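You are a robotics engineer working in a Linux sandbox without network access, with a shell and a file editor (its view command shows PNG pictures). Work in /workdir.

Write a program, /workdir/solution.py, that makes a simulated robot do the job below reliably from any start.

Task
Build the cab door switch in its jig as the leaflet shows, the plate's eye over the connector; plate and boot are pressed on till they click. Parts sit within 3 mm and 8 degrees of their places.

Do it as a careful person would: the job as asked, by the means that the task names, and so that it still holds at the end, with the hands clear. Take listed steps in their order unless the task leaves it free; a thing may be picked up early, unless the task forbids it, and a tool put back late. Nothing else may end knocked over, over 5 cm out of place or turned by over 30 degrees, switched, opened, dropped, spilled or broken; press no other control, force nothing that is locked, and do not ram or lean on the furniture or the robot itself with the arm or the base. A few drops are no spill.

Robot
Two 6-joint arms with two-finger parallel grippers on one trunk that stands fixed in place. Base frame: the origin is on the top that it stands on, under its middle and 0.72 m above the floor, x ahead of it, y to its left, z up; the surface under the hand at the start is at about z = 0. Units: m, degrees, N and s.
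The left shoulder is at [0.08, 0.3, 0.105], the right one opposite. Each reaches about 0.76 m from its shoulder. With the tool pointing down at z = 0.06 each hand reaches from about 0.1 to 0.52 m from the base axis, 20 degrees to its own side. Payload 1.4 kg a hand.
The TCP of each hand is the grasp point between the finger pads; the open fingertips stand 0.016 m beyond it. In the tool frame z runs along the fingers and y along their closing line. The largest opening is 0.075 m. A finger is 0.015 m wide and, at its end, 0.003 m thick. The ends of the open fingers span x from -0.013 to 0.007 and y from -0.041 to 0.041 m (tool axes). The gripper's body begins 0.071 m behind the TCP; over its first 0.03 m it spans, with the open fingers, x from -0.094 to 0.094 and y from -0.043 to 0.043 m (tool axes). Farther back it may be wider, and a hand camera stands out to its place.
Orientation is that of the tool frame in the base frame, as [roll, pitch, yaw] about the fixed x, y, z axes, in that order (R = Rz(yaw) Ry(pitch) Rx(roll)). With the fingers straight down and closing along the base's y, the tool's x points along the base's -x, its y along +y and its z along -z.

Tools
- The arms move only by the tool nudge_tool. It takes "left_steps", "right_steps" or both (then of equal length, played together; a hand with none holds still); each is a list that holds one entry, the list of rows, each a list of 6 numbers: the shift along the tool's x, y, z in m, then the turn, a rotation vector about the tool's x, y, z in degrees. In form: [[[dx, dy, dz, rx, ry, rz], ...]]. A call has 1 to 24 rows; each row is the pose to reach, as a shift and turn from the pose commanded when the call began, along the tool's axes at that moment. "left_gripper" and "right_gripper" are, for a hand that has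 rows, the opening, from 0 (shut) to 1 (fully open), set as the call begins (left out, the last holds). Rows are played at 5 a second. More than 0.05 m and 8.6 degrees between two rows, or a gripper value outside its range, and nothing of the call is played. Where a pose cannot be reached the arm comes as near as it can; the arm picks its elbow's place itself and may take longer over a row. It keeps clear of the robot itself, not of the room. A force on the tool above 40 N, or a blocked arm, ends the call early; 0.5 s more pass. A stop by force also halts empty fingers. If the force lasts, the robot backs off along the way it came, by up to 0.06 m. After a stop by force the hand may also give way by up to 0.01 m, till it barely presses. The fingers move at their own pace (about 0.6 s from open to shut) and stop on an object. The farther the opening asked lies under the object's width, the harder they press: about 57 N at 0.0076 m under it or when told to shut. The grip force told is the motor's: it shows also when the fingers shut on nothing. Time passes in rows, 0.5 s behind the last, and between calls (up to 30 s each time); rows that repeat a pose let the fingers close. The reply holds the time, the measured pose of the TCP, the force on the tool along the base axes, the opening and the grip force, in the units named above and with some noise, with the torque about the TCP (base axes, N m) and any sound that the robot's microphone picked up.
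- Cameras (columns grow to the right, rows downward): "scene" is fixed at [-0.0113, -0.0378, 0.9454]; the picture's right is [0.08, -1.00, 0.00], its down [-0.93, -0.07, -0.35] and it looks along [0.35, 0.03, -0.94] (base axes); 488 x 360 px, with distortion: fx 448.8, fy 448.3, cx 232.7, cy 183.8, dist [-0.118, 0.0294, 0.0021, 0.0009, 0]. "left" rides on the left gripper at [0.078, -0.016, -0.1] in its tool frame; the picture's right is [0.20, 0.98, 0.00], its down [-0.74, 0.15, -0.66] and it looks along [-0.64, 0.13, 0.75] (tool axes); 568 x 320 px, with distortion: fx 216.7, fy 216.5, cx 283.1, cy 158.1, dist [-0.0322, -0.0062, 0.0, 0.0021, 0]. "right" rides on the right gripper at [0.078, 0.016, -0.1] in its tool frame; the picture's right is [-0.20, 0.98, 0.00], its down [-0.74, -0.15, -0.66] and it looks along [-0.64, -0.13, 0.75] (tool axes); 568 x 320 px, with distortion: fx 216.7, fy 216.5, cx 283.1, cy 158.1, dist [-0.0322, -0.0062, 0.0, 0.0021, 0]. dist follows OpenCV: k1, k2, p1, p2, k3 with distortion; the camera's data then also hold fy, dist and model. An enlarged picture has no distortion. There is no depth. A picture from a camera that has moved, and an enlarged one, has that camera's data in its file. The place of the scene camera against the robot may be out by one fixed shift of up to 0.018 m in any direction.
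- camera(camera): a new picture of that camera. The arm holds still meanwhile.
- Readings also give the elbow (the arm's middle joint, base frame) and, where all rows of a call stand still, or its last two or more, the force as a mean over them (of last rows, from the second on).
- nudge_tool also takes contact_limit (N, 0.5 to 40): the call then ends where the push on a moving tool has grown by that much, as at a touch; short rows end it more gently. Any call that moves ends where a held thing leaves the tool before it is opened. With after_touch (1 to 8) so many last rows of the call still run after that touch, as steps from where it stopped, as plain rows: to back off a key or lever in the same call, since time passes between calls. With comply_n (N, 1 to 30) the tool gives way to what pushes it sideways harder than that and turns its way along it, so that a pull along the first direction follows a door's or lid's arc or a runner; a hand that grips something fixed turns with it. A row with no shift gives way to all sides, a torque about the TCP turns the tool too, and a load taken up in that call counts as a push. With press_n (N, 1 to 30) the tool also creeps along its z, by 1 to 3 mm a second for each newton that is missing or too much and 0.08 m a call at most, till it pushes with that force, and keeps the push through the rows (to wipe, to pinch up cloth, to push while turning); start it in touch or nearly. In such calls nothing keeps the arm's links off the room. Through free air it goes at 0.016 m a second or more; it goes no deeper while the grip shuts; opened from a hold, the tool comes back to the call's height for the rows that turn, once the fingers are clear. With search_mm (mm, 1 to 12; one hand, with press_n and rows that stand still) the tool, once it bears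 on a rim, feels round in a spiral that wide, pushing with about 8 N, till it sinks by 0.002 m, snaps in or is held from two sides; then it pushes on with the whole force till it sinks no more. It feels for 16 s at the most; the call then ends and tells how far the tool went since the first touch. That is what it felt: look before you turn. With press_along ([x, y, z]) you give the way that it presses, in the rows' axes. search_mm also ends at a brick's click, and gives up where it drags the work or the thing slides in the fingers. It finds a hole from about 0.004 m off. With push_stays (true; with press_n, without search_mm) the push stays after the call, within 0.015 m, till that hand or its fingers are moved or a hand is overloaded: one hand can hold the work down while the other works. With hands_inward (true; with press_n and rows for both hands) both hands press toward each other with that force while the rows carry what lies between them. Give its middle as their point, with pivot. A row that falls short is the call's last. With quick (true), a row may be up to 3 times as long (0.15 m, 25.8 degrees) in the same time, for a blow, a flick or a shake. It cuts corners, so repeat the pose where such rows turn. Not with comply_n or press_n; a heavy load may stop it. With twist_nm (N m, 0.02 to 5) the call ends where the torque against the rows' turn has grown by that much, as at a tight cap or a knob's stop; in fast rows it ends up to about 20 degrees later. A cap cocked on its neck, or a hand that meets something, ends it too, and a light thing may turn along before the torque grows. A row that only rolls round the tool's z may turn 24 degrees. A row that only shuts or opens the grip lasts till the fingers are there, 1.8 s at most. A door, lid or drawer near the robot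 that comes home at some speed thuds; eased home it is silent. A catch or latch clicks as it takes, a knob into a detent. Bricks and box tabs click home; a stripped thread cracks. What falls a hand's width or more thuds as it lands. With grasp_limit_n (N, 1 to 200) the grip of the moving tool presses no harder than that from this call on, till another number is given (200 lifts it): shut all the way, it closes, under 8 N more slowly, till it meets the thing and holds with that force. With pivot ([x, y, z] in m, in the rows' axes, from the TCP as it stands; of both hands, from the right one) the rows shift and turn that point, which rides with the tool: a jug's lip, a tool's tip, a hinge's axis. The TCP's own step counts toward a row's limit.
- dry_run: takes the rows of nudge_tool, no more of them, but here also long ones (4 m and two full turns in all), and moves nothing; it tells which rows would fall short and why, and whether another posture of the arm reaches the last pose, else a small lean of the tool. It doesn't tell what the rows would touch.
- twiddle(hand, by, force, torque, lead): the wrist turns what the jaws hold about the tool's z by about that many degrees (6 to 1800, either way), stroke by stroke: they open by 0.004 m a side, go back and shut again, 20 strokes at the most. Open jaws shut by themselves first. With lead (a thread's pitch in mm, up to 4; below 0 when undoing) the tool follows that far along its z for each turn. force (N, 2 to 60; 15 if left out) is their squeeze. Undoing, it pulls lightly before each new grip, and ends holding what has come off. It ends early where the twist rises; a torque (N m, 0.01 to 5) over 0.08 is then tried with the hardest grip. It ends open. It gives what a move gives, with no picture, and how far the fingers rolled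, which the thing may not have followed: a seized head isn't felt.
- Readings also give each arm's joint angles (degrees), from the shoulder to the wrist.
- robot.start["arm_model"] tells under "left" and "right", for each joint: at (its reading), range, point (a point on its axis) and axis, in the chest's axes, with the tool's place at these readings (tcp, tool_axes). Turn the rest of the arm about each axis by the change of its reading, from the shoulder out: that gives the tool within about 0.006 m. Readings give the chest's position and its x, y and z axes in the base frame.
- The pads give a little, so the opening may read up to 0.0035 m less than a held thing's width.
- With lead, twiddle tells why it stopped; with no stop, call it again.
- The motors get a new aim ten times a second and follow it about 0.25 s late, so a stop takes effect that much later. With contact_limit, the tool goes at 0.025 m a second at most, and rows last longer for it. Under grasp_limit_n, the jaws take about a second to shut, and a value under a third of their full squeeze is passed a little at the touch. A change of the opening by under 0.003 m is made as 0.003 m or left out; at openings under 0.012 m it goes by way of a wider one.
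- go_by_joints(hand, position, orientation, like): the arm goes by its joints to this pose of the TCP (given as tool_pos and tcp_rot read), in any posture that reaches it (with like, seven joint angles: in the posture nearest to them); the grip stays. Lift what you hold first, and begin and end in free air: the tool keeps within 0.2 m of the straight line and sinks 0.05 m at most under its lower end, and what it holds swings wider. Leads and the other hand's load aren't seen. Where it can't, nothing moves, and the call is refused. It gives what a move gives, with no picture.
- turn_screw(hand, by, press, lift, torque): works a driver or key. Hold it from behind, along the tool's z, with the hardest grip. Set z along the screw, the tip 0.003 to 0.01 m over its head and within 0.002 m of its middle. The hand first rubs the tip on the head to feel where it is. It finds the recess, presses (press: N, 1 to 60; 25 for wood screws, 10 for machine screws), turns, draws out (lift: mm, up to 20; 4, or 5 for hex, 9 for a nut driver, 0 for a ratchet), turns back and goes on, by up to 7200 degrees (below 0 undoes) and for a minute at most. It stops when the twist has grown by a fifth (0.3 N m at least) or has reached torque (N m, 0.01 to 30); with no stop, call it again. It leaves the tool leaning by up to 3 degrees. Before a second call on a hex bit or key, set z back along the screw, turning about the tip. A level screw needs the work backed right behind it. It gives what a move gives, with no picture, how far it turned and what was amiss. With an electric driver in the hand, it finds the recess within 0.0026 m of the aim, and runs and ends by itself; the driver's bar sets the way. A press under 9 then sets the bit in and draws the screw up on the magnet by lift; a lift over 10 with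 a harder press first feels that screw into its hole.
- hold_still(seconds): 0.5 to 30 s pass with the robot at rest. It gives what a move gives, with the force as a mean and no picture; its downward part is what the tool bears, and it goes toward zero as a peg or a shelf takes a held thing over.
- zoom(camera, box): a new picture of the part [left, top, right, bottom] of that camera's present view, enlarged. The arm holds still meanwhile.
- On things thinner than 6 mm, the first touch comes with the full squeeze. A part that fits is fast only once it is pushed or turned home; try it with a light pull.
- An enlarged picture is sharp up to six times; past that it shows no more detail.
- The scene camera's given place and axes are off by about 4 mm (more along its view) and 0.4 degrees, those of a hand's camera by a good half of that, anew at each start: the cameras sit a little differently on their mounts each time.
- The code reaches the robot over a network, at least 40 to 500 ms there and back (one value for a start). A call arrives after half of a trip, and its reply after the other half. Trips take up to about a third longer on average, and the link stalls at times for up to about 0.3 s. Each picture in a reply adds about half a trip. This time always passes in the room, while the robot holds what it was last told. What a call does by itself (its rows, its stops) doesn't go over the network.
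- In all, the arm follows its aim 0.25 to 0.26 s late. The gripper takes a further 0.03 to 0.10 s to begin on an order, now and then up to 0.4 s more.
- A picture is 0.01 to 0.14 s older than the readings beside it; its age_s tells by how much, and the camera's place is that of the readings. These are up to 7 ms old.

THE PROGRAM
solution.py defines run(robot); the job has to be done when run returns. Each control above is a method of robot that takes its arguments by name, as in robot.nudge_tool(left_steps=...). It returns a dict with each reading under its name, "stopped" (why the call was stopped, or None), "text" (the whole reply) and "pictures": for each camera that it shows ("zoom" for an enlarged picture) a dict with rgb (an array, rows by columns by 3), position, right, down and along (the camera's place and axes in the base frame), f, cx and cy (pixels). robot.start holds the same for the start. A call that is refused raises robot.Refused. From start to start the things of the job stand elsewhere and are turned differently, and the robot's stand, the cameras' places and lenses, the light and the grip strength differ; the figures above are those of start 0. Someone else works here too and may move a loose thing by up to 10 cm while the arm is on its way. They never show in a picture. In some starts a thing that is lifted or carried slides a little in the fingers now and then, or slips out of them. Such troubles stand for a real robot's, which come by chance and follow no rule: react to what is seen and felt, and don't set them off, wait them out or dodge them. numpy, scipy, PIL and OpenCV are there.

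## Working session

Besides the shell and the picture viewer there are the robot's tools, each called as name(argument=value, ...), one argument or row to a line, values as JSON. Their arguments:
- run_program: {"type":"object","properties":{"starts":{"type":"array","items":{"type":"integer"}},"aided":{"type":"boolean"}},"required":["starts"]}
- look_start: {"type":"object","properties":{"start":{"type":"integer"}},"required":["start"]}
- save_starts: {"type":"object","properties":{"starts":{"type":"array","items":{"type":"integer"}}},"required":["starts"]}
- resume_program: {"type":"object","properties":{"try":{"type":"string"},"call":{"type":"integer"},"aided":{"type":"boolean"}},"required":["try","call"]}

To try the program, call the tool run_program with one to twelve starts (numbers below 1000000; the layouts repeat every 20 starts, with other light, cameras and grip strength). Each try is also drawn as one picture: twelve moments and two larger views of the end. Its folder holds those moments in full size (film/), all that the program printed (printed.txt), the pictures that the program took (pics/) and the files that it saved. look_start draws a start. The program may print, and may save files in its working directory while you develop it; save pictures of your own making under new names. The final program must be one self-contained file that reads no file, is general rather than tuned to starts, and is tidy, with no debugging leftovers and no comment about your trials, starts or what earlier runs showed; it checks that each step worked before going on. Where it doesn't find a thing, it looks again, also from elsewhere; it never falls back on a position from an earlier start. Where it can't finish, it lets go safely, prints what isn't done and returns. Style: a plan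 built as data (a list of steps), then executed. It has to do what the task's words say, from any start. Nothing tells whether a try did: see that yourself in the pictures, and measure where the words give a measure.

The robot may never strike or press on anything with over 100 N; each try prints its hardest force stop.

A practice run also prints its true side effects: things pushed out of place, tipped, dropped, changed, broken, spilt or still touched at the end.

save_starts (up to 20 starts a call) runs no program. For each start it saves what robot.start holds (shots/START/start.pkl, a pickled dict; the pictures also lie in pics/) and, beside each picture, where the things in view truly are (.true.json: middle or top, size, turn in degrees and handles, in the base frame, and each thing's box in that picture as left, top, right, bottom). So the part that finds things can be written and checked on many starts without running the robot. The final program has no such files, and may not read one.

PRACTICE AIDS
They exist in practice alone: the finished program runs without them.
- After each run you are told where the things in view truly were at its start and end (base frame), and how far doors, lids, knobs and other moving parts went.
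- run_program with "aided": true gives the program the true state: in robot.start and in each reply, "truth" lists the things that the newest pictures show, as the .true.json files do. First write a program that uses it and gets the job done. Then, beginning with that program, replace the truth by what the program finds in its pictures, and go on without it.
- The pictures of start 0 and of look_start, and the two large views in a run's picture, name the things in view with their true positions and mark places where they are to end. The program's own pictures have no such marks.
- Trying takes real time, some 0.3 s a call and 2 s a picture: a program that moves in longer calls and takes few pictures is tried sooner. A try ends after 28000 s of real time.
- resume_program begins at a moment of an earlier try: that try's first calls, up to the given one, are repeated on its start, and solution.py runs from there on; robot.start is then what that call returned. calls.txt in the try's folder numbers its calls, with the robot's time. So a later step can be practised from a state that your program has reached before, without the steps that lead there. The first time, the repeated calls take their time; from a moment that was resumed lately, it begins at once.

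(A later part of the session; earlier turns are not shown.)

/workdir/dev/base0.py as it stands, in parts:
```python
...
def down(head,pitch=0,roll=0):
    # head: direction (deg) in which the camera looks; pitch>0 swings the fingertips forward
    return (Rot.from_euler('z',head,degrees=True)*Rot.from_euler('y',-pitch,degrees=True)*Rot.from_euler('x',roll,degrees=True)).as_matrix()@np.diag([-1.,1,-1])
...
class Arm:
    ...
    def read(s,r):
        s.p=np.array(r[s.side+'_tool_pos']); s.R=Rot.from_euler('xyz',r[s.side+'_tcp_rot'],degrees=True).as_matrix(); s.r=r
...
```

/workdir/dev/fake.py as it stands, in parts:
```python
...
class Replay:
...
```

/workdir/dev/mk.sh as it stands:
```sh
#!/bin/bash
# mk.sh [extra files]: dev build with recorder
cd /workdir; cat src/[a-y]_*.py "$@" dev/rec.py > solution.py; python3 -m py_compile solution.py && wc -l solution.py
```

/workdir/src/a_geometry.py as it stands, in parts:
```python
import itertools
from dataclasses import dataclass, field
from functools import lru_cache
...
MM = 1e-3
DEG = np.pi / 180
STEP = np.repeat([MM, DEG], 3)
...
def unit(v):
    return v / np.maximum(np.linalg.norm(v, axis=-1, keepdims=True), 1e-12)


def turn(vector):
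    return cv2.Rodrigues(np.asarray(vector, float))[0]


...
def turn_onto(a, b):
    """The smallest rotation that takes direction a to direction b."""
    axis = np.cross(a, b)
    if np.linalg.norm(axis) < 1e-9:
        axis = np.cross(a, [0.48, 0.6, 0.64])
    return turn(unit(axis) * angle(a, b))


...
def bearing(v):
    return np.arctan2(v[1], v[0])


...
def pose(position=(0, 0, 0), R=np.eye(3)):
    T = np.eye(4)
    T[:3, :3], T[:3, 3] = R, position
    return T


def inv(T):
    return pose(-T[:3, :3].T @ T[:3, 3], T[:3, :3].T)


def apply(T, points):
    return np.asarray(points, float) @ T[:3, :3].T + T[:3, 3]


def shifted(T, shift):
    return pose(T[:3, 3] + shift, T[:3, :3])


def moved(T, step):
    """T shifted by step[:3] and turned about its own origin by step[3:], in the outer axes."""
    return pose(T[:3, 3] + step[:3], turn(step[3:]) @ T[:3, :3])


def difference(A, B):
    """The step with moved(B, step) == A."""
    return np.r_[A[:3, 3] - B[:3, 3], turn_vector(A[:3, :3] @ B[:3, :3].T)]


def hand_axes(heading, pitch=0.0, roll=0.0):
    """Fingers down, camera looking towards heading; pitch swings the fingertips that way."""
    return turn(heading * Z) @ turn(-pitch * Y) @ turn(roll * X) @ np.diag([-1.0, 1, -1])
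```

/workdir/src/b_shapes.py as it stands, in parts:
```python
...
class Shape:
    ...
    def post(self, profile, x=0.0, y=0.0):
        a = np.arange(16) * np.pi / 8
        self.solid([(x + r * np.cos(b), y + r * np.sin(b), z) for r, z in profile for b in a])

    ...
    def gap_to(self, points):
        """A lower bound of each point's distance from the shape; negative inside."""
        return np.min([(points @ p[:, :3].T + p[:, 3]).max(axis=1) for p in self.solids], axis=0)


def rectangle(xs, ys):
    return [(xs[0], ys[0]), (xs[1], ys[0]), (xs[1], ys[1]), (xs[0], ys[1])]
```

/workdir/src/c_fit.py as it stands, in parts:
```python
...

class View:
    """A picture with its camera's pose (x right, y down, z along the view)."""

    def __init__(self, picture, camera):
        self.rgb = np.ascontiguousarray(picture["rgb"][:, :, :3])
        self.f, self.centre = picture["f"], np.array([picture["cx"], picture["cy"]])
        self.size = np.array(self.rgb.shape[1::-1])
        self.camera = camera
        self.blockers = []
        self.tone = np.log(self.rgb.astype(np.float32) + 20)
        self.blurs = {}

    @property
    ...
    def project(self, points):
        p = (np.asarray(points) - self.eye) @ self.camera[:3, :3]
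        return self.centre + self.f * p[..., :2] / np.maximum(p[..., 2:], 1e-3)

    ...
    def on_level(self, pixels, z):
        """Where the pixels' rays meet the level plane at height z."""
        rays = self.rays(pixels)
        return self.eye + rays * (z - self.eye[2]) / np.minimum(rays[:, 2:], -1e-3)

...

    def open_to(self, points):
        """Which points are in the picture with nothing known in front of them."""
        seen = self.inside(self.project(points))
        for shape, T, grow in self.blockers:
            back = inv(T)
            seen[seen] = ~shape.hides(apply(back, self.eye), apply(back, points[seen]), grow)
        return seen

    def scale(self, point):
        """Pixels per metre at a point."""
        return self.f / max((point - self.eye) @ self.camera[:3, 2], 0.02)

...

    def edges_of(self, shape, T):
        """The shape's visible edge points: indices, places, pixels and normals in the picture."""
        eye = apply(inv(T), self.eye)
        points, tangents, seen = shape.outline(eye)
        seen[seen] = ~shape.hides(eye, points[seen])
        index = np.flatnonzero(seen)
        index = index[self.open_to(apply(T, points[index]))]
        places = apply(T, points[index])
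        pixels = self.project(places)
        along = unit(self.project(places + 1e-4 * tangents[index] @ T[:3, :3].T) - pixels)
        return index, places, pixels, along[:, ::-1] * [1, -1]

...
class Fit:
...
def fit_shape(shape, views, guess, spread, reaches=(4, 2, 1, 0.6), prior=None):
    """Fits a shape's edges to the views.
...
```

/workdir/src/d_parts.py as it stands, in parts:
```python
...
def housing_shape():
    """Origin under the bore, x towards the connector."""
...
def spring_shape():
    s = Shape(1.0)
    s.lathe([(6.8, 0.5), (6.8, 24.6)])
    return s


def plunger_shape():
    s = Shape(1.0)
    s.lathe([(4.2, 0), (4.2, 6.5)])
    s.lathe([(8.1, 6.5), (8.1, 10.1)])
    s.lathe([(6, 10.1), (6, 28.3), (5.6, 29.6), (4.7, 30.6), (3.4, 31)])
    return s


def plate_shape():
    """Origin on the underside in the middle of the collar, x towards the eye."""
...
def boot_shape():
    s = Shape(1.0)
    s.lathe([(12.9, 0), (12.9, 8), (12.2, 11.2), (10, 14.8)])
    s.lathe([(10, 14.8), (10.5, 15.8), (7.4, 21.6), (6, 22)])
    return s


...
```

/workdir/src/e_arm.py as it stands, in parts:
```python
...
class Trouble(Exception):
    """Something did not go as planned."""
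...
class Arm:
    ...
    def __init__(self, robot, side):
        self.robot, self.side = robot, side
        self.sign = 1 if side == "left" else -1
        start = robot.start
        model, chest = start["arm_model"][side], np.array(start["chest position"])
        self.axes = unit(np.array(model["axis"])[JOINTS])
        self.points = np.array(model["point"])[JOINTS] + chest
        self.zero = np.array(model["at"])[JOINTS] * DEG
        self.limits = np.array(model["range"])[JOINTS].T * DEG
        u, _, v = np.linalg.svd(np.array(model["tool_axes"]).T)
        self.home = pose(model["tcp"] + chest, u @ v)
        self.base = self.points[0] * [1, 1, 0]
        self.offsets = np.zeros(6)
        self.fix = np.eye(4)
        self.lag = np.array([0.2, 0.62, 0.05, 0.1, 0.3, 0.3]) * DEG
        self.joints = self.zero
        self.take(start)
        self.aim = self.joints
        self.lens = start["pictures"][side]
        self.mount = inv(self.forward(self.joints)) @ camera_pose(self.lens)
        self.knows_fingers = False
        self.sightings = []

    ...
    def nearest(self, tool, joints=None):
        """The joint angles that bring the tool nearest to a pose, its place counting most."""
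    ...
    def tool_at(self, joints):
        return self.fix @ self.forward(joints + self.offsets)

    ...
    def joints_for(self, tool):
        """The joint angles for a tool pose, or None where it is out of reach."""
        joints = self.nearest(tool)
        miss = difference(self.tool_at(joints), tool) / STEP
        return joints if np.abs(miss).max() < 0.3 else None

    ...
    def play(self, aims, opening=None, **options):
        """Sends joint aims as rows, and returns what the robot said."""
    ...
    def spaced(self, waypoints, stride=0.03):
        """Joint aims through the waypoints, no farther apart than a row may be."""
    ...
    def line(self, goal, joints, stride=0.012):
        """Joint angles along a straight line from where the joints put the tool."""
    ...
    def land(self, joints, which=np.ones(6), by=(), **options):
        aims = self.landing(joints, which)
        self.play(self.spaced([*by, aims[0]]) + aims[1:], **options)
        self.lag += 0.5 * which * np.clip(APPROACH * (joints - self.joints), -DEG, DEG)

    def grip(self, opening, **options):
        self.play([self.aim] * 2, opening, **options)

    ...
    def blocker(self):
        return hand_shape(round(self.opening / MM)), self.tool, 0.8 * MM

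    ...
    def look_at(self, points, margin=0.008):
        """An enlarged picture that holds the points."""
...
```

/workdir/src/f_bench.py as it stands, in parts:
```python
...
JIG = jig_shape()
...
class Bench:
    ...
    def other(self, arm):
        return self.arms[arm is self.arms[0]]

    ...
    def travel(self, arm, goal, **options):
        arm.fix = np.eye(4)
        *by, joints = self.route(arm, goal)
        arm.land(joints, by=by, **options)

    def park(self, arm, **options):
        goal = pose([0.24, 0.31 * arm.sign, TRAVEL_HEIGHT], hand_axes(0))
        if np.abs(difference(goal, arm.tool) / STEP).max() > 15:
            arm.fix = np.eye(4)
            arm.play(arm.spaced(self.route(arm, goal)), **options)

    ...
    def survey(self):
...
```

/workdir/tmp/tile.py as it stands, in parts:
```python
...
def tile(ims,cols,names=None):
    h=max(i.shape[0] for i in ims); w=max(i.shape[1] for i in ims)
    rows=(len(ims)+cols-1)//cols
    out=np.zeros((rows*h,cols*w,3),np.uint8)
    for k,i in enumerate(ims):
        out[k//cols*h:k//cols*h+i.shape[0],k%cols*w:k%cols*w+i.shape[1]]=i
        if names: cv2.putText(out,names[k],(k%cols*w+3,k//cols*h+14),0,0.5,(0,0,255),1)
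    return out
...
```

View /workdir/tmp/a.png

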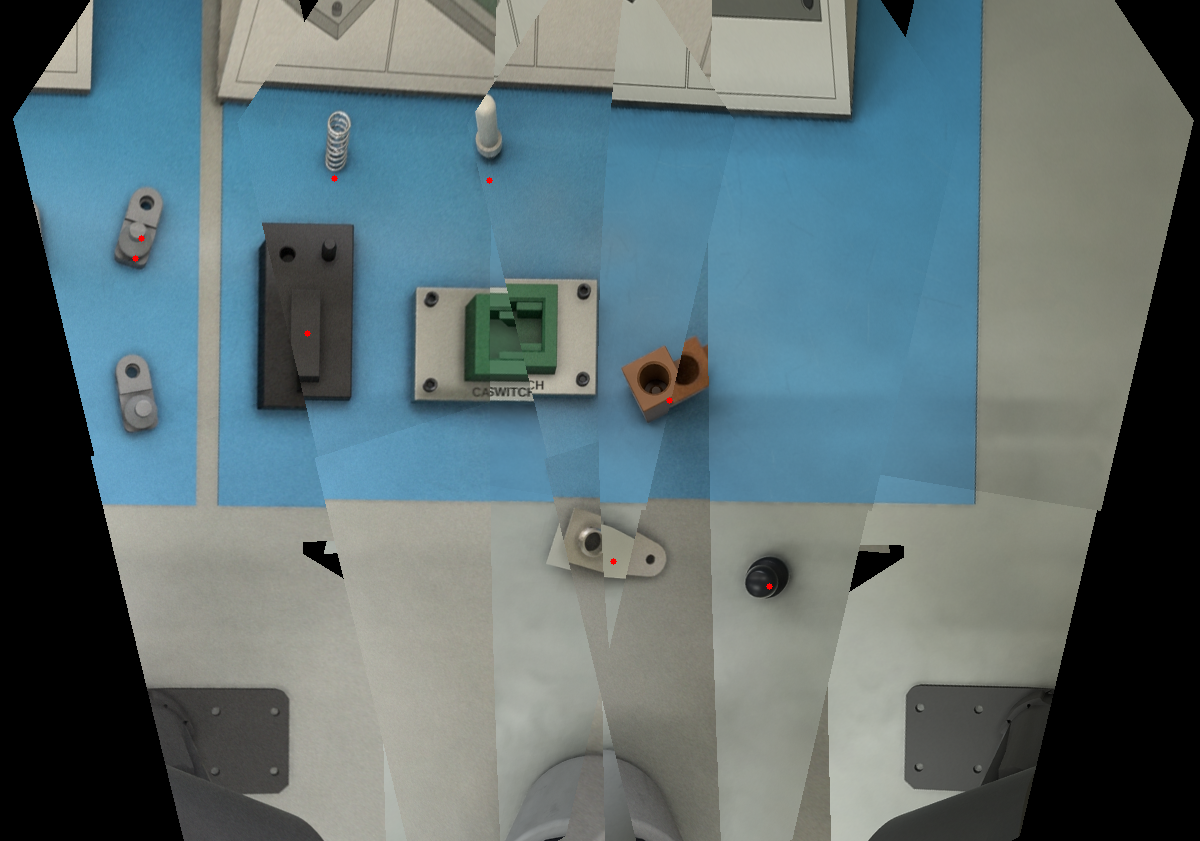

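```bash
cd /workdir; cat >> src/c_fit.py <<'E'


def scan(shape, view, poses, reach, keep=3):
    """Slides the shape's outline over the view, level, from each pose; gives the best (score, pose) pairs."""
    found = []
    for T in poses:
        middle = apply(T, shape.corners.mean(axis=0))
        _, _, pixels, normals = view.edges_of(shape, T, anywhere=True)
        if len(pixels) < 12:
            continue
        shrink, maps = view.edge_maps(view.scale(middle))
        span = int(min(reach * view.scale(middle) * shrink + 2, BORDER - 1))
        bins = np.round(np.arctan2(normals[:, 1], normals[:, 0]) / (np.pi / 8)).astype(int) % 8
        corners = np.round((pixels + 0.5) * shrink - 0.5).astype(int) + BORDER - span
        total, size = np.zeros((2 * span + 1,) * 2, np.float32), 2 * span + 1
        for k, (u, v) in zip(bins, corners):
            if 0 <= u <= maps.shape[2] - size and 0 <= v <= maps.shape[1] - size:
                total += maps[k, v:v + size, u:u + size]
        v, u = np.unravel_index(cv2.GaussianBlur(total, (0, 0), 0.8).argmax(), total.shape)
        place = view.on_level(view.project(middle) + np.array([u - span, v - span]) / shrink, middle[2])[0]
        found.append((total[v, u] / len(pixels), shifted(T, place - middle)))
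    return sorted(found, key=lambda item: -item[0])[:keep]
E
python3 - <<'E'
s=open('/workdir/src/c_fit.py').read()
s=s.replace('''class View:
    """A picture''','''BORDER = 80


class View:
    """A picture''')
s=s.replace("        self.blurs = {}\n","        self.blurs, self.maps = {}, {}\n")
s=s.replace('''    def open_to(self, points):
        """Which points are in the picture with nothing known in front of them."""
        seen = self.inside(self.project(points))
''','''    def open_to(self, points, anywhere=False):
        """Which points are in the picture (or anywhere) with nothing known in front of them."""
        seen = self.inside(self.project(points)) | anywhere
''')
s=s.replace("def edges_of(self, shape, T):","def edges_of(self, shape, T, anywhere=False):").replace("self.open_to(apply(T, points[index]))]","self.open_to(apply(T, points[index]), anywhere)]")
s=s.replace('''    def edges_of(self''','''    def filled(self, point):
        """The view with the gaps of a wire coil near the point filled in, so that it shows as one body."""
        size = 2 * int(1.7 * MM * self.scale(point) + 1) + 1
        disc = cv2.getStructuringElement(cv2.MORPH_ELLIPSE, (size, size))
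        tone = cv2.GaussianBlur(self.tone[:, :, 0], (0, 0), 0.6)
        closed, opened = (cv2.morphologyEx(tone, way, disc) for way in (cv2.MORPH_CLOSE, cv2.MORPH_OPEN))
        wiry = cv2.morphologyEx(np.minimum(closed - opened, 0.4), cv2.MORPH_CLOSE, disc)
        view = copy.copy(self)
        view.tone, view.blurs, view.maps = np.dstack([0.6 * closed, 1.5 * wiry, 0 * wiry]), {}, {}
        return view

    def edge_maps(self, scale):
        """How clear an edge of each of eight directions is near each pixel, at about a pixel a mm."""
        shrink = 1 / max(1, round(scale * MM / 0.65) / 2)
        if shrink not in self.maps:
            tone = cv2.resize(self.tone, None, fx=shrink, fy=shrink, interpolation=cv2.INTER_AREA)
            tone = cv2.GaussianBlur(tone, (0, 0), 0.7)
            gx, gy = (cv2.Sobel(tone, -1, dx, 1 - dx, scale=0.25) for dx in (1, 0))
            a, b = (gx * gx - gy * gy).sum(axis=2), 2 * (gx * gy).sum(axis=2)
            size = np.hypot(a, b) ** 0.5
            strength = np.clip((size - 0.025) / 0.12, 0, 1) * (size / (cv2.dilate(size, np.ones((3, 3))) + 1e-6))
            maps = [cv2.dilate(strength * ((1 + np.cos(np.arctan2(b, a) - k * np.pi / 4)) / 2) ** 4, np.ones((3, 3)))
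                    for k in range(8)]
            maps = np.array(maps, np.float32) - 0.5 * np.roll(maps, 4, axis=0).astype(np.float32)
            self.maps[shrink] = np.pad(maps, ((0, 0), (BORDER, BORDER), (BORDER, BORDER)))
        return shrink, self.maps[shrink]

    def edges_of(self''')
open('/workdir/src/c_fit.py','w').write(s)
s=open('/workdir/src/a_geometry.py').read()
s=s.replace("import itertools\n","import copy\nimport itertools\n")
open('/workdir/src/a_geometry.py','w').write(s)
E
cat >> src/d_parts.py <<'E'


def hand_points(opening):
    """Points all over the hand, the camera and the wrist, in the tool frame."""
    fingers = [(x, k * (opening / MM / 2 + y), z)
               for z, far, thick in ((16, -5, 3), (11, -12, 4), (6, -18, 5), (0, -26, 6), (-11, -41, 8), (-30, -65, 15), (-53, -95, 24))
               for x in np.linspace(6, far, 4) for y in (0, thick) for k in (-1, 1)]
    body = itertools.product((-95, -55, -20, 18), (-45, 0, 45), (-65, -101))
    camera = itertools.product((68, 98), (-32, 32), (-92, -130))
    wrist = itertools.product((-95, -10), (-32, 32), (-150, -200))
    return np.array([*fingers, *body, *camera, *wrist]) * MM


@dataclass(eq=False)
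class Part:
    """Lengths are in m, heights in the part's own frame unless said otherwise."""
    name: str
    shape: Shape
    width: float              # between the pads
    tips: float               # height of the fingertips in the grip
    squeeze: float            # N
    headings: tuple           # of the hand in the grip, degrees; none for a round part
    rests: list               # (pitch, height) of the ways it lies on a level surface
    mouth: float              # its height over the housing's bottom where it begins to enter
    release: float            # ... where it is let go
    seat: float               # ... when it is home
    wiry: bool = False

    @property
    def round(self):
        return not self.headings

    def seen_in(self, view, T):
        return view.filled(T[:3, 3]) if self.wiry else view


UPRIGHT = (0, 0)
HOUSING = Part("housing", housing_shape(), 0.028, 0.023, 35, (0, 90, 180, 270), [UPRIGHT], 0.015, 0.0, 0.0)
SPRING = Part("spring", spring_shape(), 0.0136, 0.016, 15, (), [UPRIGHT], 0.036, 0.022, 0.006, wiry=True)
PLUNGER = Part("plunger", plunger_shape(), 0.012, 0.019, 15, (), [UPRIGHT], 0.036, 0.026, 0.026)
PLATE = Part("plate", plate_shape(), 0.034, -0.007, 35, (0, 180), [(12 * DEG, 0.0111)], 0.057, 0.036, 0.036)
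BOOT = Part("boot", boot_shape(), 0.026, 0.0025, 15, (), [UPRIGHT], 0.057, 0.038, 0.038)
PARTS = [HOUSING, SPRING, PLUNGER, PLATE, BOOT]
POCKET = pose([-0.0054, 0, 0.01])
E
cat > src/h_job.py <<'E'


# ---------------------------------------------------------------- picking up and putting in

def strain(arm, joints):
    """Grows as joints near their ends and as the arm stretches out."""
    room = np.minimum(joints - arm.limits[0], arm.limits[1] - joints) / ([10, 10, 10, 4, 10, 10] * np.array(DEG))
    return np.square(np.maximum(1 - room, 0)).sum() + 3 * max(1 - joints[2] / (50 * DEG), 0) ** 2


def with_yaw(T, like):
    """T turned about its own z axis so that it faces as nearly as may be as the other pose does."""
    return pose(T[:3, 3], turn_onto(like[:3, 2], T[:3, 2]) @ like[:3, :3])


@dataclass
class Grasp:
    arm: Arm
    hold: np.ndarray      # the tool in the part's frame
    cost: float


class Job(Bench):

    def __init__(self, robot):
        super().__init__(robot)
        self.loose, self.built = {}, {}
        self.held = None

    def seat(self, part, height=None):
        base = self.jig @ (self.built[HOUSING] if part is not HOUSING else POCKET)
        return shifted(base, (part.seat if height is None else height) * Z)

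    def things(self, but=None):
        standing = [(part.shape, T) for part, T in self.loose.items() if part is not but]
        return [(JIG, self.jig)] + standing + [(part.shape, self.jig @ T) for part, T in self.built.items() if part is not but]

    def blockers(self, but=None):
        return [(shape, T, 0.5 * MM) for shape, T in self.things(but)] + [arm.blocker() for arm in self.arms]

    def crowding(self, tool, opening, but=None):
        """Grows as the hand comes near the things on the bench or the robot's own post."""
        points = apply(tool, hand_points(opening))
        gaps = [shape.gap_to(apply(inv(T), points)).min() / 0.006 for shape, T in self.things(but)]
        gaps.append((np.hypot(points[:, 0], points[:, 1]) - np.where(points[:, 2] < 0.06, 0.06, 0.04)).min() / 0.015)
        gaps.append(points[:, 2].min() / 0.002)
        return 4 * np.square(np.maximum(1 - np.array(gaps), 0)).sum()

    def placing(self, arm, part, hold):
        """The cost of the best way to hold the part in its seat, and the part's pose there."""
        seat, options = self.seat(part, part.mouth), []
        for spin in (np.arange(0, 360, 30) if part.round else [0]):
            T = seat @ pose(R=turn(spin * DEG * Z))
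            joints = arm.joints_for(T @ hold)
            if joints is not None:
                options.append((2 * strain(arm, joints) + 0.1 * joints[5] ** 2, T))
        return min(options, key=lambda option: option[0], default=(np.inf, seat))

    def choose_grasp(self, part, arms):
        place, grasps = self.loose[part], []
        for arm, pitch in itertools.product(arms, np.array([0, -12, 12, 25]) * DEG):
            at_seat = None
            for heading in np.array(part.headings or range(0, 360, 15)) * DEG:
                R = hand_axes(heading, pitch)
                hold = pose((part.tips + 0.005) * Z - 0.011 * R[:, 2], R)
                joints = arm.joints_for(place @ hold)
                if joints is None:
                    continue
                if at_seat is None or not part.round:
                    at_seat = self.placing(arm, part, hold)[0]
                cost = at_seat + strain(arm, joints) + 0.05 * joints[5] ** 2 + (pitch / (15 * DEG)) ** 2
                grasps.append(Grasp(arm, hold, cost + self.crowding(place @ hold, part.width + 0.016, part)))
        return min(grasps, key=lambda grasp: grasp.cost, default=Grasp(arms[0], np.eye(4), np.inf))

    def inspect(self, arm, part, reach):
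        """Looks closely at a loose part and puts its place right."""
        guess = self.loose[part]
        view = arm.look_at(apply(guess, part.shape.corners), reach + 0.004)
        view.blockers = self.blockers(part)
        view = part.seen_in(view, guess)
        turns = [0] if part.round else np.array([-8, 0, 8]) * DEG
        starts = scan(part.shape, view, [moved(guess, np.r_[0, 0, 0, a * Z]) for a in turns], reach)
        tilt, lift = (8, 4) if part is PLATE else (0.7, 1.2)
        spread = np.array([5, 5, lift, tilt, tilt, 8]) * STEP
        fit = max((fit_shape(part.shape, [view], T, spread, (3, 2, 1.2, 0.7, 0.5)) for _, T in starts), key=lambda f: f.score)
        print('  inspect',part.name,round(fit.score,2),(difference(fit.pose,guess)/STEP).round(1))
        self.loose[part] = with_yaw(fit.pose, guess) if part.round else fit.pose
        return fit.score

    def pick(self, part):
        grasp = self.choose_grasp(part, self.arms)
        print('grasp',part.name,grasp.arm.side,round(grasp.cost,2))
        if not np.isfinite(grasp.cost):
            raise Trouble("no grasp")
        arm, hold = grasp.arm, grasp.hold
        self.park(self.other(arm))
        opening = part.width + 0.018
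        self.travel(arm, shifted(self.loose[part] @ hold, 0.035 * Z), opening=opening)
        self.inspect(arm, part, 0.018)
        for attempt in range(3):
            goal = self.loose[part] @ hold
            if attempt == 0:
                arm.land(arm.nearest(shifted(goal, 0.022 * Z), arm.joints))
            *by, joints = arm.line(goal, arm.joints, 0.006)
            arm.land(joints, np.array([0, 1, 1, 1, 0, 0]) if attempt == 0 else np.ones(6))
            self.inspect(arm, part, 0.005)
            miss = difference(inv(self.loose[part] @ hold) @ arm.tool, np.eye(4)) / STEP
            print('  at grasp',miss.round(1))
            if np.all(np.abs(miss[:3]) < [1.8, 2.5, 1.8]):
                break
        held = inv(arm.tool) @ self.loose.pop(part)
        arm.grip(0, grasp_limit_n=part.squeeze)
        print('  opening',arm.opening,arm.reply[arm.side+'_grasp_force'])
        side = held[:3, 1] * np.sign(held[1, 1]) if abs(held[1, 1]) > 0.7 else held[:3, 0] * np.sign(held[1, 0])
        side = unit(Y - held[1, 2] * held[:3, 2]) if part.round else side
        held = pose(held[:3, 3] * [1, 0, 1], turn_onto(side, Y) @ held[:3, :3])
        self.held = held
        return arm

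    def watch(self, arm):
        """Brings the free hand's camera to look at the jig from the side."""
        target, options = self.jig[:3, 3] + 0.05 * Z, []
        for azimuth in np.arange(70, 135, 10) * DEG:
            R = hand_axes(np.pi + arm.sign * azimuth, 40 * DEG)
            eye = target + 0.3 * np.array([np.cos(azimuth), arm.sign * np.sin(azimuth), 0.42])
            tool = pose(eye - R @ arm.mount[:3, 3], R)
            joints = arm.nearest(tool)
            miss = np.abs(difference(arm.tool_at(joints), tool) / STEP).max()
            options.append((miss + strain(arm, joints) + (azimuth / DEG - 105) ** 2 / 2000 + max(eye[0] - 0.27, 0) * 100, tool))
        tool = min(options, key=lambda option: option[0])[1]
        if np.abs(difference(tool, arm.tool) / STEP).max() > 20:
            self.travel(arm, tool, opening=0.075)

    def jig_view(self, arm, points, carried=None):
        """A picture of the jig and the points, with the arm's pose put right by the jig in it."""
        view = arm.look_at(np.vstack([points, apply(self.jig, np.array(rectangle((-36, 40), (-30, 30))) @ [[MM, 0, 0], [0, MM, 0]] + 0.015 * Z)]), 0.01)
        view.blockers = self.blockers()[1:] + ([(*carried, 2 * MM)] if carried else [])
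        spread = np.array([3, 3, 3, 1, 1, 1]) * STEP
        fit = Fit(self.jig)
        for reach in (0.004, 0.015):
            for start in [self.jig] + [T for _, T in scan(JIG, view, [self.jig], reach)]:
                fit = max(fit, fit_shape(JIG, [view], start, spread, (3, 2, 1.2, 0.7, 0.5), self.jig), key=lambda f: f.score)
            if fit.score > 0.55:
                break
        print('    jig',arm.side,round(fit.score,2),fit.seen,(difference(fit.pose,self.jig)/STEP).round(1))
        if fit.score < 0.35:
            return None
        correction = self.jig @ inv(fit.pose)
        arm.fix, view.camera = correction @ arm.fix, correction @ view.camera
        return view

    def locate(self, arm, part, guess, spread, carried=False):
        """A part's pose at the jig, from both hands' cameras. guess gives the pose expected."""
        views = []
        for viewer in (arm, self.other(arm)):
            views.append(self.jig_view(viewer, apply(guess(), part.shape.corners), (part.shape, guess())))
        views = [view for view in views if view]
        for view in views:
            view.blockers = self.blockers(part)
        views = [part.seen_in(view, guess()) for view in views]
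        spread = np.array(spread) * STEP
        rng = np.random.default_rng(0)
        starts = [moved(guess(), rng.normal(0, 0.7 * spread) * (k > 0)) for k in range(6)]
        fit = max((fit_shape(part.shape, views, T, spread, (3, 2, 1.2, 0.7, 0.5), guess()) for T in starts), key=lambda f: f.score)
        print('  locate',part.name,round(fit.score,2),fit.seen,(difference(fit.pose,guess())/STEP).round(1))
        return fit

    def lowered(self, arm, joints, height):
        """The joints with the shoulder alone turned till the held part is at a height."""
        joints = joints.copy()
        for _ in range(3):
            here, there = ((arm.tool_at(joints + step * np.eye(6)[1]) @ self.held)[2, 3] for step in (0, 0.01))
            joints[1] += 0.01 * (height - here) / (there - here)
        return joints

    def miss(self, arm, part, entry):
        """How far the held part would miss the entry if the shoulder lowered it now."""
        joints = self.lowered(arm, arm.joints, entry[2, 3])
        there = arm.tool_at(joints) @ self.held
        return difference(with_yaw(entry, there) if part.round else entry, there), joints

    def trim(self, arm, part, entry):
        """Takes out a small miss with the wrist, whose joints stop more finely than the arm's."""
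        for _ in range(6):
            miss, joints = self.miss(arm, part, entry)
            there = arm.tool_at(joints) @ self.held
            J = np.array([difference(arm.tool_at(joints + 1e-3 * e) @ self.held, there) / 1e-3 for e in np.eye(6)]).T
            free, rows = ([1, 3, 4], [0, 1, 2]) if part.round else ([1, 3, 4, 5], [0, 1, 2, 5])
            step = np.zeros(6)
            step[free] = np.linalg.solve(J[np.ix_(rows, free)], miss[rows])
            which = np.abs(step) > np.array([np.inf, np.inf, np.inf, 0.08, 0.1, 0.35]) * DEG
            print('    trim',(miss/STEP).round(1),(step/DEG).round(2))
            if not which.any():
                return
            arm.land(arm.joints + step * which, which)

    def align(self, arm, part):
        """Brings the held part to hang just over its entry."""
        entry = shifted(self.placing(arm, part, inv(self.held))[1], -0.001 * Z)
        self.travel(arm, shifted(entry, 0.014 * Z) @ inv(self.held))
        self.watch(self.other(arm))
        for attempt in range(6):
            fit = self.locate(arm, part, lambda: arm.tool @ self.held, [1.5, 1.5, 1.5, 3, 3, 3])
            self.held = inv(arm.tool) @ (with_yaw(fit.pose, arm.tool @ self.held) if part.round else fit.pose)
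            miss = self.miss(arm, part, entry)[0] / STEP
            gap = (arm.tool @ self.held)[2, 3] - entry[2, 3]
            print('  miss',miss.round(1),'gap',round(gap*1000,1))
            rough = np.linalg.norm(miss[:2]) > 3 or np.abs(miss[3:]).max() > 2 or not 0.003 < gap < 0.009
            if not rough and np.linalg.norm(miss[:2]) < 0.6 and abs(miss[5]) < 0.8:
                break
            if rough:
                goal = with_yaw(entry, arm.tool @ self.held) if part.round else entry
                arm.land(self.lowered(arm, arm.nearest(goal @ inv(self.held), arm.joints), entry[2, 3] + 0.006))
            self.trim(arm, part, entry)
        return entry

    def lower(self, arm, part, entry, depth):
        """Lowers the part into its entry by the shoulder alone, and then straight on down."""
        inside = self.lowered(arm, arm.joints, entry[2, 3] - 0.002)
        path = [inside] + arm.line(shifted(arm.tool_at(inside), -(depth - 0.002) * Z), inside, 0.003)
        said = arm.play(arm.spaced(np.array(path) + arm.aim - arm.joints, 0.002) )
        there = arm.tool @ self.held
        print('  lowered',(difference(there,shifted(entry,-depth*Z))/STEP).round(1),arm.force,'click' in said)
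        return said

    def let_go(self, arm, part):
        arm.grip(part.width + 0.016, grasp_limit_n=200)
        arm.play(arm.spaced(arm.line(shifted(arm.tool, 0.04 * Z), arm.joints) + (arm.aim - arm.joints) * 0, 0.01))
        self.held = None
E
cat > dev/aid.py <<'E'

def from_truth(job,robot):
    D={}
    for e in robot.log if hasattr(robot,'log') and isinstance(robot.log,list) else robot.L[:robot.i+1]:
        for t in e['r'].get('truth',[]): D[t['name']]=t
    for part,n,c in ((HOUSING,'brown switch housing',(8,0,18)),(SPRING,'coil spring',(0,0,12.5)),(PLUNGER,'white plunger',(0,0,15.5)),(PLATE,'steel switch plate',(18.2,0,-1.15)),(BOOT,'black rubber boot',(0,0,11))):
        t=D[n]; R=turn(t['yaw']*DEG*Z)@turn(t['tilt']*DEG*Y)
        job.loose[part]=pose(np.array(t['centre'])-R@(np.array(c)*MM),R)
E
cat > dev/t2.py <<'E'

def run(robot):
    np.set_printoptions(suppress=True)
    job=Job(robot); job.survey(); from_truth(job,robot)
    print('jig',job.jig[:3,3].round(4),bearing(job.jig[:3,0])/DEG,[(a.offsets/DEG).round(1) for a in job.arms])
    for part in (HOUSING,SPRING):
        arm=job.pick(part); entry=job.align(arm,part)
        job.lower(arm,part,entry,part.mouth-0.001-part.release)
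        job.locate(arm,part,lambda:arm.tool@job.held,[1.5,1.5,1.5,3,3,3])
        job.let_go(arm,part)
        fit=job.locate(arm,part,lambda:job.seat(part),[1,1,3,2,2,2])
        job.built[part]=inv(job.jig)@fit.pose
    robot.zoom(camera='scene',box=[150,100,330,233])
    for a in job.arms: a.look_at(apply(job.seat(HOUSING),HOUSING.shape.corners),0.002)
E
dev/mk.sh dev/aid.py dev/t2.py
cat > tmp/v.py <<'E'
exec(open('/workdir/dev/fake.py').read()); exec(open('dev/aid.py').read())
import time
r=Replay('010_start0'); job=Job(r); job.survey(); from_truth(job,r); job.built[HOUSING]=POCKET
for p in PARTS:
    t=time.time(); g=job.choose_grasp(p,job.arms); print(p.name,g.arm.side,g.cost,(g.arm.joints_for(job.loose[p]@g.hold)/DEG).round(),time.time()-t)
E
python3 tmp/v.py
```

```text
1105 solution.py
True True True True True housing left 0.06585258456827331 [57. 44. 64. 73. 91. -7.] 0.11963748931884766
spring left 0.0019655132019037 [19. 42. 69. 70. 91. -4.] 0.6162903308868408
plunger left 0.01411503683613933 [ 34.  54.  48.  80.  91. -23.] 0.6333308219909668
plate left 0.08353133429534247 [ 75.  32.  91.  68.  98. -35.] 0.05499720573425293
boot left 0.0023578480399661615 [75. 50. 59. 73. 91.  6.] 0.6282343864440918
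```

run_program(
  starts=[12],
  aided=true,
)

```text
start 12: the program ran to its end; ended at 295 s after 164 calls; force stops 0; side effects: none; picture: runs/011_start12/film.png
truly, at the start (base frame, m): brown switch housing middle [0.197, -0.151, 0.018], turned 81.0 degrees; coil spring middle [0.3, -0.094, 0.013], turned -131.0 degrees; white plunger middle [0.309, 0.071, 0.015], turned 145.0 degrees; steel switch plate middle [0.282, -0.009, 0.009], turned 17.0 degrees; black rubber boot middle [0.208, -0.081, 0.011], turned 165.0 degrees; grey switch cover middle [0.301, 0.256, 0.008], turned -16.0 degrees; grey switch cover middle [0.292, 0.331, 0.008], turned 6.0 degrees; red thumb screw middle [0.318, 0.44, 0.024], turned -90.0 degrees; red thumb screw middle [0.318, 0.48, 0.024], turned -90.0 degrees; leaflet middle [0.487, 0.5, 0.133], turned -90.0 degrees; grey switch cover middle [0.191, 0.258, 0.008], turned 11.0 degrees; screw holder middle [0.318, 0.5, 0.008], turned -90.0 degrees; grey switch cover middle [0.182, 0.323, 0.008], turned -10.0 degrees; small kit board middle [0.238, 0.145, 0.011], turned -90.0 degrees; red thumb screw middle [0.318, 0.52, 0.024], turned -90.0 degrees; leaflet middle [0.482, -0.013, 0.133], turned -92.0 degrees
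truly, at the end (base frame, m): brown switch housing middle [0.213, 0.012, 0.034], turned -92.0 degrees; coil spring middle [0.304, 0.016, 0.007], turned 83.0 degrees; white plunger middle [0.309, 0.071, 0.015], turned 145.0 degrees; steel switch plate middle [0.282, -0.009, 0.009], turned 17.0 degrees; black rubber boot middle [0.208, -0.081, 0.011], turned 165.0 degrees; small kit board middle [0.238, 0.145, 0.011], turned -90.0 degrees; grey switch cover middle [0.191, 0.258, 0.008], turned 11.0 degrees; grey switch cover middle [0.301, 0.256, 0.008], turned -16.0 degrees; grey switch cover middle [0.182, 0.323, 0.008], turned -10.0 degrees; grey switch cover middle [0.292, 0.331, 0.008], turned 6.0 degrees; leaflet middle [0.482, -0.013, 0.133], turned -92.0 degrees; red thumb screw middle [0.318, 0.44, 0.024], turned -90.0 degrees; red thumb screw middle [0.318, 0.48, 0.024], turned -90.0 degrees; screw holder middle [0.318, 0.5, 0.008], turned -90.0 degrees; red thumb screw middle [0.318, 0.52, 0.024], turned -90.0 degrees; leaflet middle [0.487, 0.5, 0.133], turned -90.0 degrees
truly, parts that move: boot tip slides from 0 (shut) to 4 (open) mm: 0 at the start, 0 to 0 on the way, 0 at the end
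2 -0. ] [ 0.    0.    0.   -0.02  0.18  0.  ]
    jig right 0.71 418 [-0.3  0.2 -0.2 -0.1  0.1  0.1]
    jig left 0.76 359 [ 0.3  0.3 -0.   0.   0.   0.1]
  locate spring 0.62 108 [ 0.1 -0.3  0.4 -0.1 -1.2 -0. ]
  miss [ 0.2  0.6 -0.   0.7  1.5 -0. ] gap 13.1
    trim [ 0.8  1.6 -0.   0.6 -0.1  0. ] [ 0.   -0.05  0.   -0.37  0.01  0.  ]
    trim [ 0.8  2.2 -0.   0.7 -0.   0. ] [ 0.   -0.06  0.   -0.48 -0.05  0.  ]
    trim [ 0.8  2.1 -0.   0.7  0.   0. ] [ 0.   -0.06  0.   -0.46 -0.05  0.  ]
    trim [ 1.   2.2 -0.   0.6  0.   0. ] [ 0.   -0.06  0.   -0.49 -0.01  0.  ]
    trim [ 0.2  1.9 -0.   0.6  0.5 -0. ] [ 0.   -0.05  0.   -0.37 -0.17  0.  ]
    trim [-0.3  2.3 -0.   0.6  0.6 -0. ] [ 0.   -0.05  0.   -0.39 -0.37  0.  ]
    jig right 0.69 424 [-0.3 -0.  -0.3 -0.1  0.2 -0. ]
    jig left 0.78 363 [ 0.2  0.1 -0.1 -0.  -0.   0. ]
  locate spring 0.78 98 [ 0.1  0.1  1.7 -0.5  0.2 -0. ]
  miss [-0.6  2.4 -0.   1.4  0.2 -0. ] gap 13.0
    trim [ 0.1  0.8 -0.   0.2 -0.   0. ] [ 0.   -0.02  0.   -0.16 -0.07  0.  ]
    trim [-0.2  0.8 -0.   0.3 -0.1  0. ] [ 0.   -0.01  0.   -0.13 -0.14  0.  ]
    trim [-0.1  0.6 -0.   0.3  0.   0. ] [ 0.   -0.01  0.   -0.1  -0.11  0.  ]
    trim [ 0.7  0.6 -0.   0.2 -0.3  0. ] [ 0.   -0.02  0.   -0.18  0.09  0.  ]
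    trim [ 0.6  0.6 -0.   0.3 -0.2  0. ] [ 0.   -0.02  0.   -0.16  0.08  0.  ]
    trim [ 0.1  0.4 -0.   0.2 -0.1  0. ] [ 0.   -0.01  0.   -0.08 -0.04  0.  ]
    jig right 0.69 422 [-0.2  0.5 -0.2  0.   0.1  0. ]
    jig left 0.73 368 [ 0.1  0.1 -0.1  0.   0.   0.1]
  locate spring 0.68 97 [-0.2 -0.6  1.8 -0.1 -0.1 -0. ]
  miss [ 0.3  1.5 -0.   0.6 -0.1  0. ] gap 12.7
    trim [-0.5  0.2 -0.   0.5 -0.3  0. ] [ 0.    0.    0.    0.   -0.15  0.  ]
    trim [ 0.7 -0.  -0.   0.5 -0.4  0. ] [ 0.   -0.01  0.   -0.06  0.2   0.  ]
    trim [ 0.7 -0.3 -0.   0.4 -0.2  0. ] [ 0.   -0.    0.   -0.01  0.21  0.  ]
    trim [ 0.6 -0.4 -0.   0.4  0.  -0. ] [0.   0.   0.   0.02 0.22 0.  ]
    trim [-0.7 -0.3 -0.   0.3  0.2 -0. ] [ 0.    0.01  0.    0.12 -0.15  0.  ]
    trim [ 0.3 -0.4 -0.   0.2  0.1 -0. ] [0.   0.01 0.   0.04 0.14 0.  ]
  lowered [-0.3  3.  14.   1.  -0.6 -1.4] [ 0.4  1.3 19. ] False
    jig right 0.7 414 [-1.2  0.4 -0.8 -0.  -0.1  0.2]
    jig left 0.75 370 [ 0.1  0.2 -0.2  0.  -0.   0. ]
  locate spring 0.21 110 [-0.6 -1.  -0.4  1.2  0.4  0. ]
    jig right 0.71 416 [ 2.3 -1.4  2.1  0.1 -0.1 -0.3]
    jig left 0.8 382 [ 0.1 -0.3 -0.1 -0.   0.1  0. ]
  locate spring 0.0 0 [0. 0. 0. 0. 0. 0.]
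calls 165 pics 61 cpu 9
```

```bash
cd /workdir; head -75 runs/011_start12/printed.txt | cut -c1-130
```

```text
True True True True True jig [ 0.2167  0.013  -0.    ] -90.8825561389157 [array([-0.1,  0.3,  0.5,  1. ,  1.6, -0.3]), array([ 1.9
grasp housing right 0.39
  inspect housing 0.83 [-3.2 -3.3 -0.8 -0.7 -0.1 -1.1]
  inspect housing 0.83 [-0.4  0.3 -0.4 -0.1 -0.2 -0.2]
  at grasp [-1.3  0.  -0.4  0.  -0.1 -0. ]
  opening 0.0271 30.1
    jig right 0.88 345 [-0.7  0.4  2.1  0.2 -0.2 -0. ]
    jig left 0.78 371 [-0.2 -1.2 -2.8  0.6  0.7  0.3]
  locate housing 0.81 359 [-0.3 -0.2  0.2  0.  -0.3 -0.8]
  miss [ 0.6  1.9 -0.   2.1 -0.9  1. ] gap 12.6
    trim [-0.4  1.4 -0.   0.   0.1  0.2] [ 0.   -0.02  0.   -0.21 -0.22 -0.23]
    trim [ 1.3 -1.  -0.  -0.5 -0.1  0. ] [ 0.    0.05  0.    0.1   0.44 -0.03]
    trim [ 0.7  1.2  0.  -0.1 -0.2  0.1] [ 0.    0.02  0.   -0.28  0.08 -0.13]
    trim [-0.7  2.6 -0.   0.3  0.2  0.1] [ 0.   -0.03  0.   -0.43 -0.4  -0.11]
    trim [ 0.3 -0.5  0.  -0.5  0.1  0. ] [ 0.    0.01  0.    0.08  0.12 -0.03]
    trim [-0.7 -1.4  0.  -0.5  0.4  0.1] [ 0.   -0.02  0.    0.33 -0.04 -0.08]
    jig right 0.93 297 [ 0.2 -0.6 -0.5 -0.1  0.1 -0.1]
    jig left 0.86 344 [ 0.3 -0.4  0.7  0.   0.  -0.1]
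  locate housing 0.78 360 [-0.1 -0.  -0.  -0.   0.1  0.2]
  miss [ 0.   1.7  0.   0.2  0.4 -0. ] gap 3.1
    trim [ 0.   1.7  0.   0.2  0.4 -0. ] [ 0.   -0.01  0.   -0.33 -0.15  0.04]
    trim [-0.2 -1.5  0.  -0.5  0.3 -0. ] [ 0.   -0.01  0.    0.31  0.07  0.  ]
    trim [-1.6 -0.7  0.  -0.3  0.6  0.1] [ 0.   -0.06  0.    0.27 -0.36 -0.07]
    trim [ 0.6  1.   0.   0.   0.2 -0.1] [ 0.    0.02  0.   -0.25  0.07  0.08]
    trim [-0.7 -0.2  0.  -0.1  0.5 -0.1] [ 0.   -0.02  0.    0.09 -0.16  0.09]
    trim [ 1.2  1.8  0.   0.2  0.  -0.1] [ 0.    0.04  0.   -0.46  0.13  0.15]
    jig right 0.91 309 [ 0.3 -0.1  0.2  0.  -0.1 -0.1]
    jig left 0.85 330 [ 0.2 -0.1  0.4  0.  -0.1 -0. ]
  locate housing 0.81 361 [-0.   0.1 -0.1  0.  -0.   0. ]
  miss [-0.5 -2.4  0.  -0.6  0.5 -0.3] gap 2.6
    trim [-0.5  0.5 -0.  -0.  -0.1  0. ] [ 0.   -0.02  0.   -0.05 -0.19 -0.01]
    trim [ 1.   0.1  0.  -0.1 -0.1 -0.1] [ 0.    0.04  0.   -0.11  0.26  0.12]
    trim [ 1.5  1.1  0.   0.1 -0.1  0. ] [ 0.    0.05  0.   -0.32  0.31 -0.05]
    trim [-0.4 -0.8 -0.  -0.2  0.4  0. ] [ 0.   -0.01  0.    0.18 -0.03 -0.03]
    trim [-0.5  1.4 -0.   0.3  0.3  0.1] [ 0.   -0.02  0.   -0.22 -0.25 -0.06]
    trim [ 0.2  1.   0.   0.1 -0.   0.1] [ 0.    0.    0.   -0.19 -0.04 -0.13]
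    jig right 0.93 301 [ 0.6 -0.2 -0.1  0.  -0.  -0.1]
    jig left 0.87 343 [ 0.1 -0.2  0.4 -0.  -0.  -0. ]
  locate housing 0.81 360 [-0.  -0.  -0.   0.  -0.   0.1]
  miss [-1.6 -0.5 -0.  -0.1  0.6 -0.2] gap 3.5
    trim [-1.6 -0.5 -0.  -0.1  0.6 -0.2] [ 0.   -0.06  0.    0.21 -0.38  0.15]
    trim [ 0.1 -0.2  0.  -0.   0.2 -0.2] [ 0.    0.    0.   -0.    0.04  0.22]
    jig right 0.93 309 [-0.1 -0.   0.2 -0.  -0.   0.1]
    jig left 0.85 330 [ 0.1  0.1  0.   0.  -0.  -0. ]
  locate housing 0.79 360 [ 0.1 -0.   0.  -0.  -0.   0. ]
  miss [-0.1 -0.2  0.  -0.   0.2 -0.2] gap 3.1
  lowered [ 0.6  2.  14.   0.7 -0.7  0.2] [-1.3 -0.1  9.1] False
    jig right 0.93 309 [-0.5  0.2 -0.8 -0.   0.   0. ]
    jig left 0.88 329 [ 0.1  0.2  0.2 -0.  -0.   0.1]
  locate housing 0.79 340 [-0.  -0.   0.1  0.   0.1 -0. ]
    jig right 0.91 350 [-0.3  0.2  0.7 -0.  -0.1  0.2]
    jig left 0.84 328 [ 0.  -0.5 -0.2 -0.  -0.  -0.1]
  locate housing 0.29 445 [ 0.  -0.4 -0.2 -0.2 -0.  -0.2]
grasp spring right 0.0
  inspect spring 0.66 [-3.5 -3.7 -0.8  0.3 -0.4  0.1]
  inspect spring 0.98 [-0.2  0.2 -0.1 -0.2 -0.3 -0.3]
  at grasp [-1.5 -0.7 -0.9 -0.  -0.3  0.1]
  opening 0.013 13.1
    jig right 0.74 430 [-1.1  0.3  0.6  0.   0.1  0.1]
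    jig left 0.71 357 [-1.7 -1.9 -2.4  0.7  0.7 -0. ]
  locate spring 0.7 98 [ 0.8  1.6  0.  -0.4  0.3 -0. ]
  miss [-0.1  1.1 -0.   2.6 -1.2  0. ] gap 13.1
    trim [-0.6 -1.1 -0.   0.2 -0.2  0. ] [ 0.    0.03  0.    0.26 -0.01  0.  ]
    trim [ 0.5  0.3 -0.   0.6 -0.1  0. ] [ 0.   -0.01  0.   -0.1   0.08  0.  ]
    trim [ 0.7  0.6 -0.   0.7 -0.1  0. ] [ 0.   -0.02  0.   -0.17  0.1   0.  ]
    trim [ 0.4  0.8 -0.   0.7 -0.1  0. ] [ 0.   -0.02  0.   -0.18 -0.    0.  ]
    trim [ 0.5  0.9 -0.   0.7 -0.1  0. ] [ 0.   -0.03  0.   -0.2   0.02  0.  ]
    trim [ 0.4  0.7 -0.   0.8 -0.1  0. ] [ 0.   -0.02  0.   -0.16  0.02  0.  ]
    jig right 0.76 411 [ 1.1  0.5 -0.4  0.3 -0.2 -0.2]
    jig left 0.75 363 [ 0.5  0.1 -0.1  0.1  0.1  0. ]
  locate spring 0.71 95 [-0.4 -0.   0.4 -0.6  0.6  0. ]
  miss [ 1.7  1.3 -0.   1.7 -1.   0. ] gap 13.2
    trim [-0.8 -1.7 -0.   0.1 -0.4  0. ] [ 0.    0.04  0.    0.38 -0.    0.  ]
    trim [-1.3 -0.8 -0.   0.2  0.  -0. ] [ 0.    0.02  0.    0.26 -0.23  0.  ]
    trim [ 0.3 -1.2 -0.   0.3  0.2 -0. ] [0.   0.03 0.   0.2  0.23 0.  ]
```

```bash
cd /workdir; cat >> dev/fake.py <<'E'
# overlays: record the best fit per (shape, views) while replaying
FITS=[]
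_fit_shape=fit_shape
def fit_shape(shape,views,*a,**k):
    f=_fit_shape(shape,views,*a,**k)
    for v in views:
        old=[e for e in FITS if e['rgb'] is v.rgb and e['shape'] is shape]
        if old and old[0]['fit'].score>=f.score: continue
        e=dict(rgb=v.rgb,shape=shape,fit=f,px=v.edges_of(shape,f.pose)[2],view=copy.copy(v))
        if old: old[0].update(e)
        else: FITS.append(e)
    return f
def overlays(r,ids,sc=1.0,cols=3,gamma=0.8,out='/workdir/tmp/a.png'):
    ims=[];names=[]
    for i in ids:
        if not r.L[i]['r']['pictures']: continue
        rgb=pic(r.L[i])['rgb']; im=cv2.resize((255*(rgb[:,:,::-1]/255.)**gamma).astype(np.uint8),None,fx=sc,fy=sc,interpolation=cv2.INTER_CUBIC); nm=str(i)
        for k,e in enumerate([e for e in FITS if np.shares_memory(e['rgb'],rgb)]):
            nm+=f" {e['fit'].score:.2f}"
            for p in e['px']: cv2.circle(im,tuple(int(round(c*16)) for c in (p+0.5)*sc-0.5),8,[(0,0,255),(255,0,255),(0,255,255),(0,255,0)][k%4],-1,cv2.LINE_AA,4)
        ims.append(im); names.append(nm)
    cv2.imwrite(out,tile(ims,cols,names))
def pics(r): return [i for i,e in enumerate(r.L) if i and e['r']['pictures']]
def replay(name,fn=None,quiet=True):
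    import io,contextlib
    r=Replay(name); FITS.clear(); buf=io.StringIO()
    try:
        with contextlib.redirect_stdout(buf if quiet else sys.stdout): (fn or run)(r)
    except End as e: print(e)
    r.out=buf.getvalue(); return r
E
cat > tmp/v.py <<'E'
exec(open('/workdir/dev/fake.py').read()); exec(open('dev/aid.py').read()); exec(open('dev/t2.py').read())
r=replay('011_start12'); P=pics(r); print(P)
overlays(r,[P[k] for k in (21,22,23,24,-24,-23,-22,-21,-20,-19,-18,-17,-16,-15,-2,-1)],0.85,4)
E
python3 tmp/v.py
```

```text
[5, 6, 7, 9, 10, 12, 13, 17, 18, 19, 21, 22, 24, 25, 27, 28, 30, 32, 36, 38, 40, 43, 46, 53, 54, 62, 63, 70, 71, 79, 80, 82, 83, 85, 86, 89, 90, 94, 97, 101, 102, 110, 111, 119, 120, 128, 129, 137, 138, 146, 147, 156, 157, 160, 161, 162, 163, 164]
```

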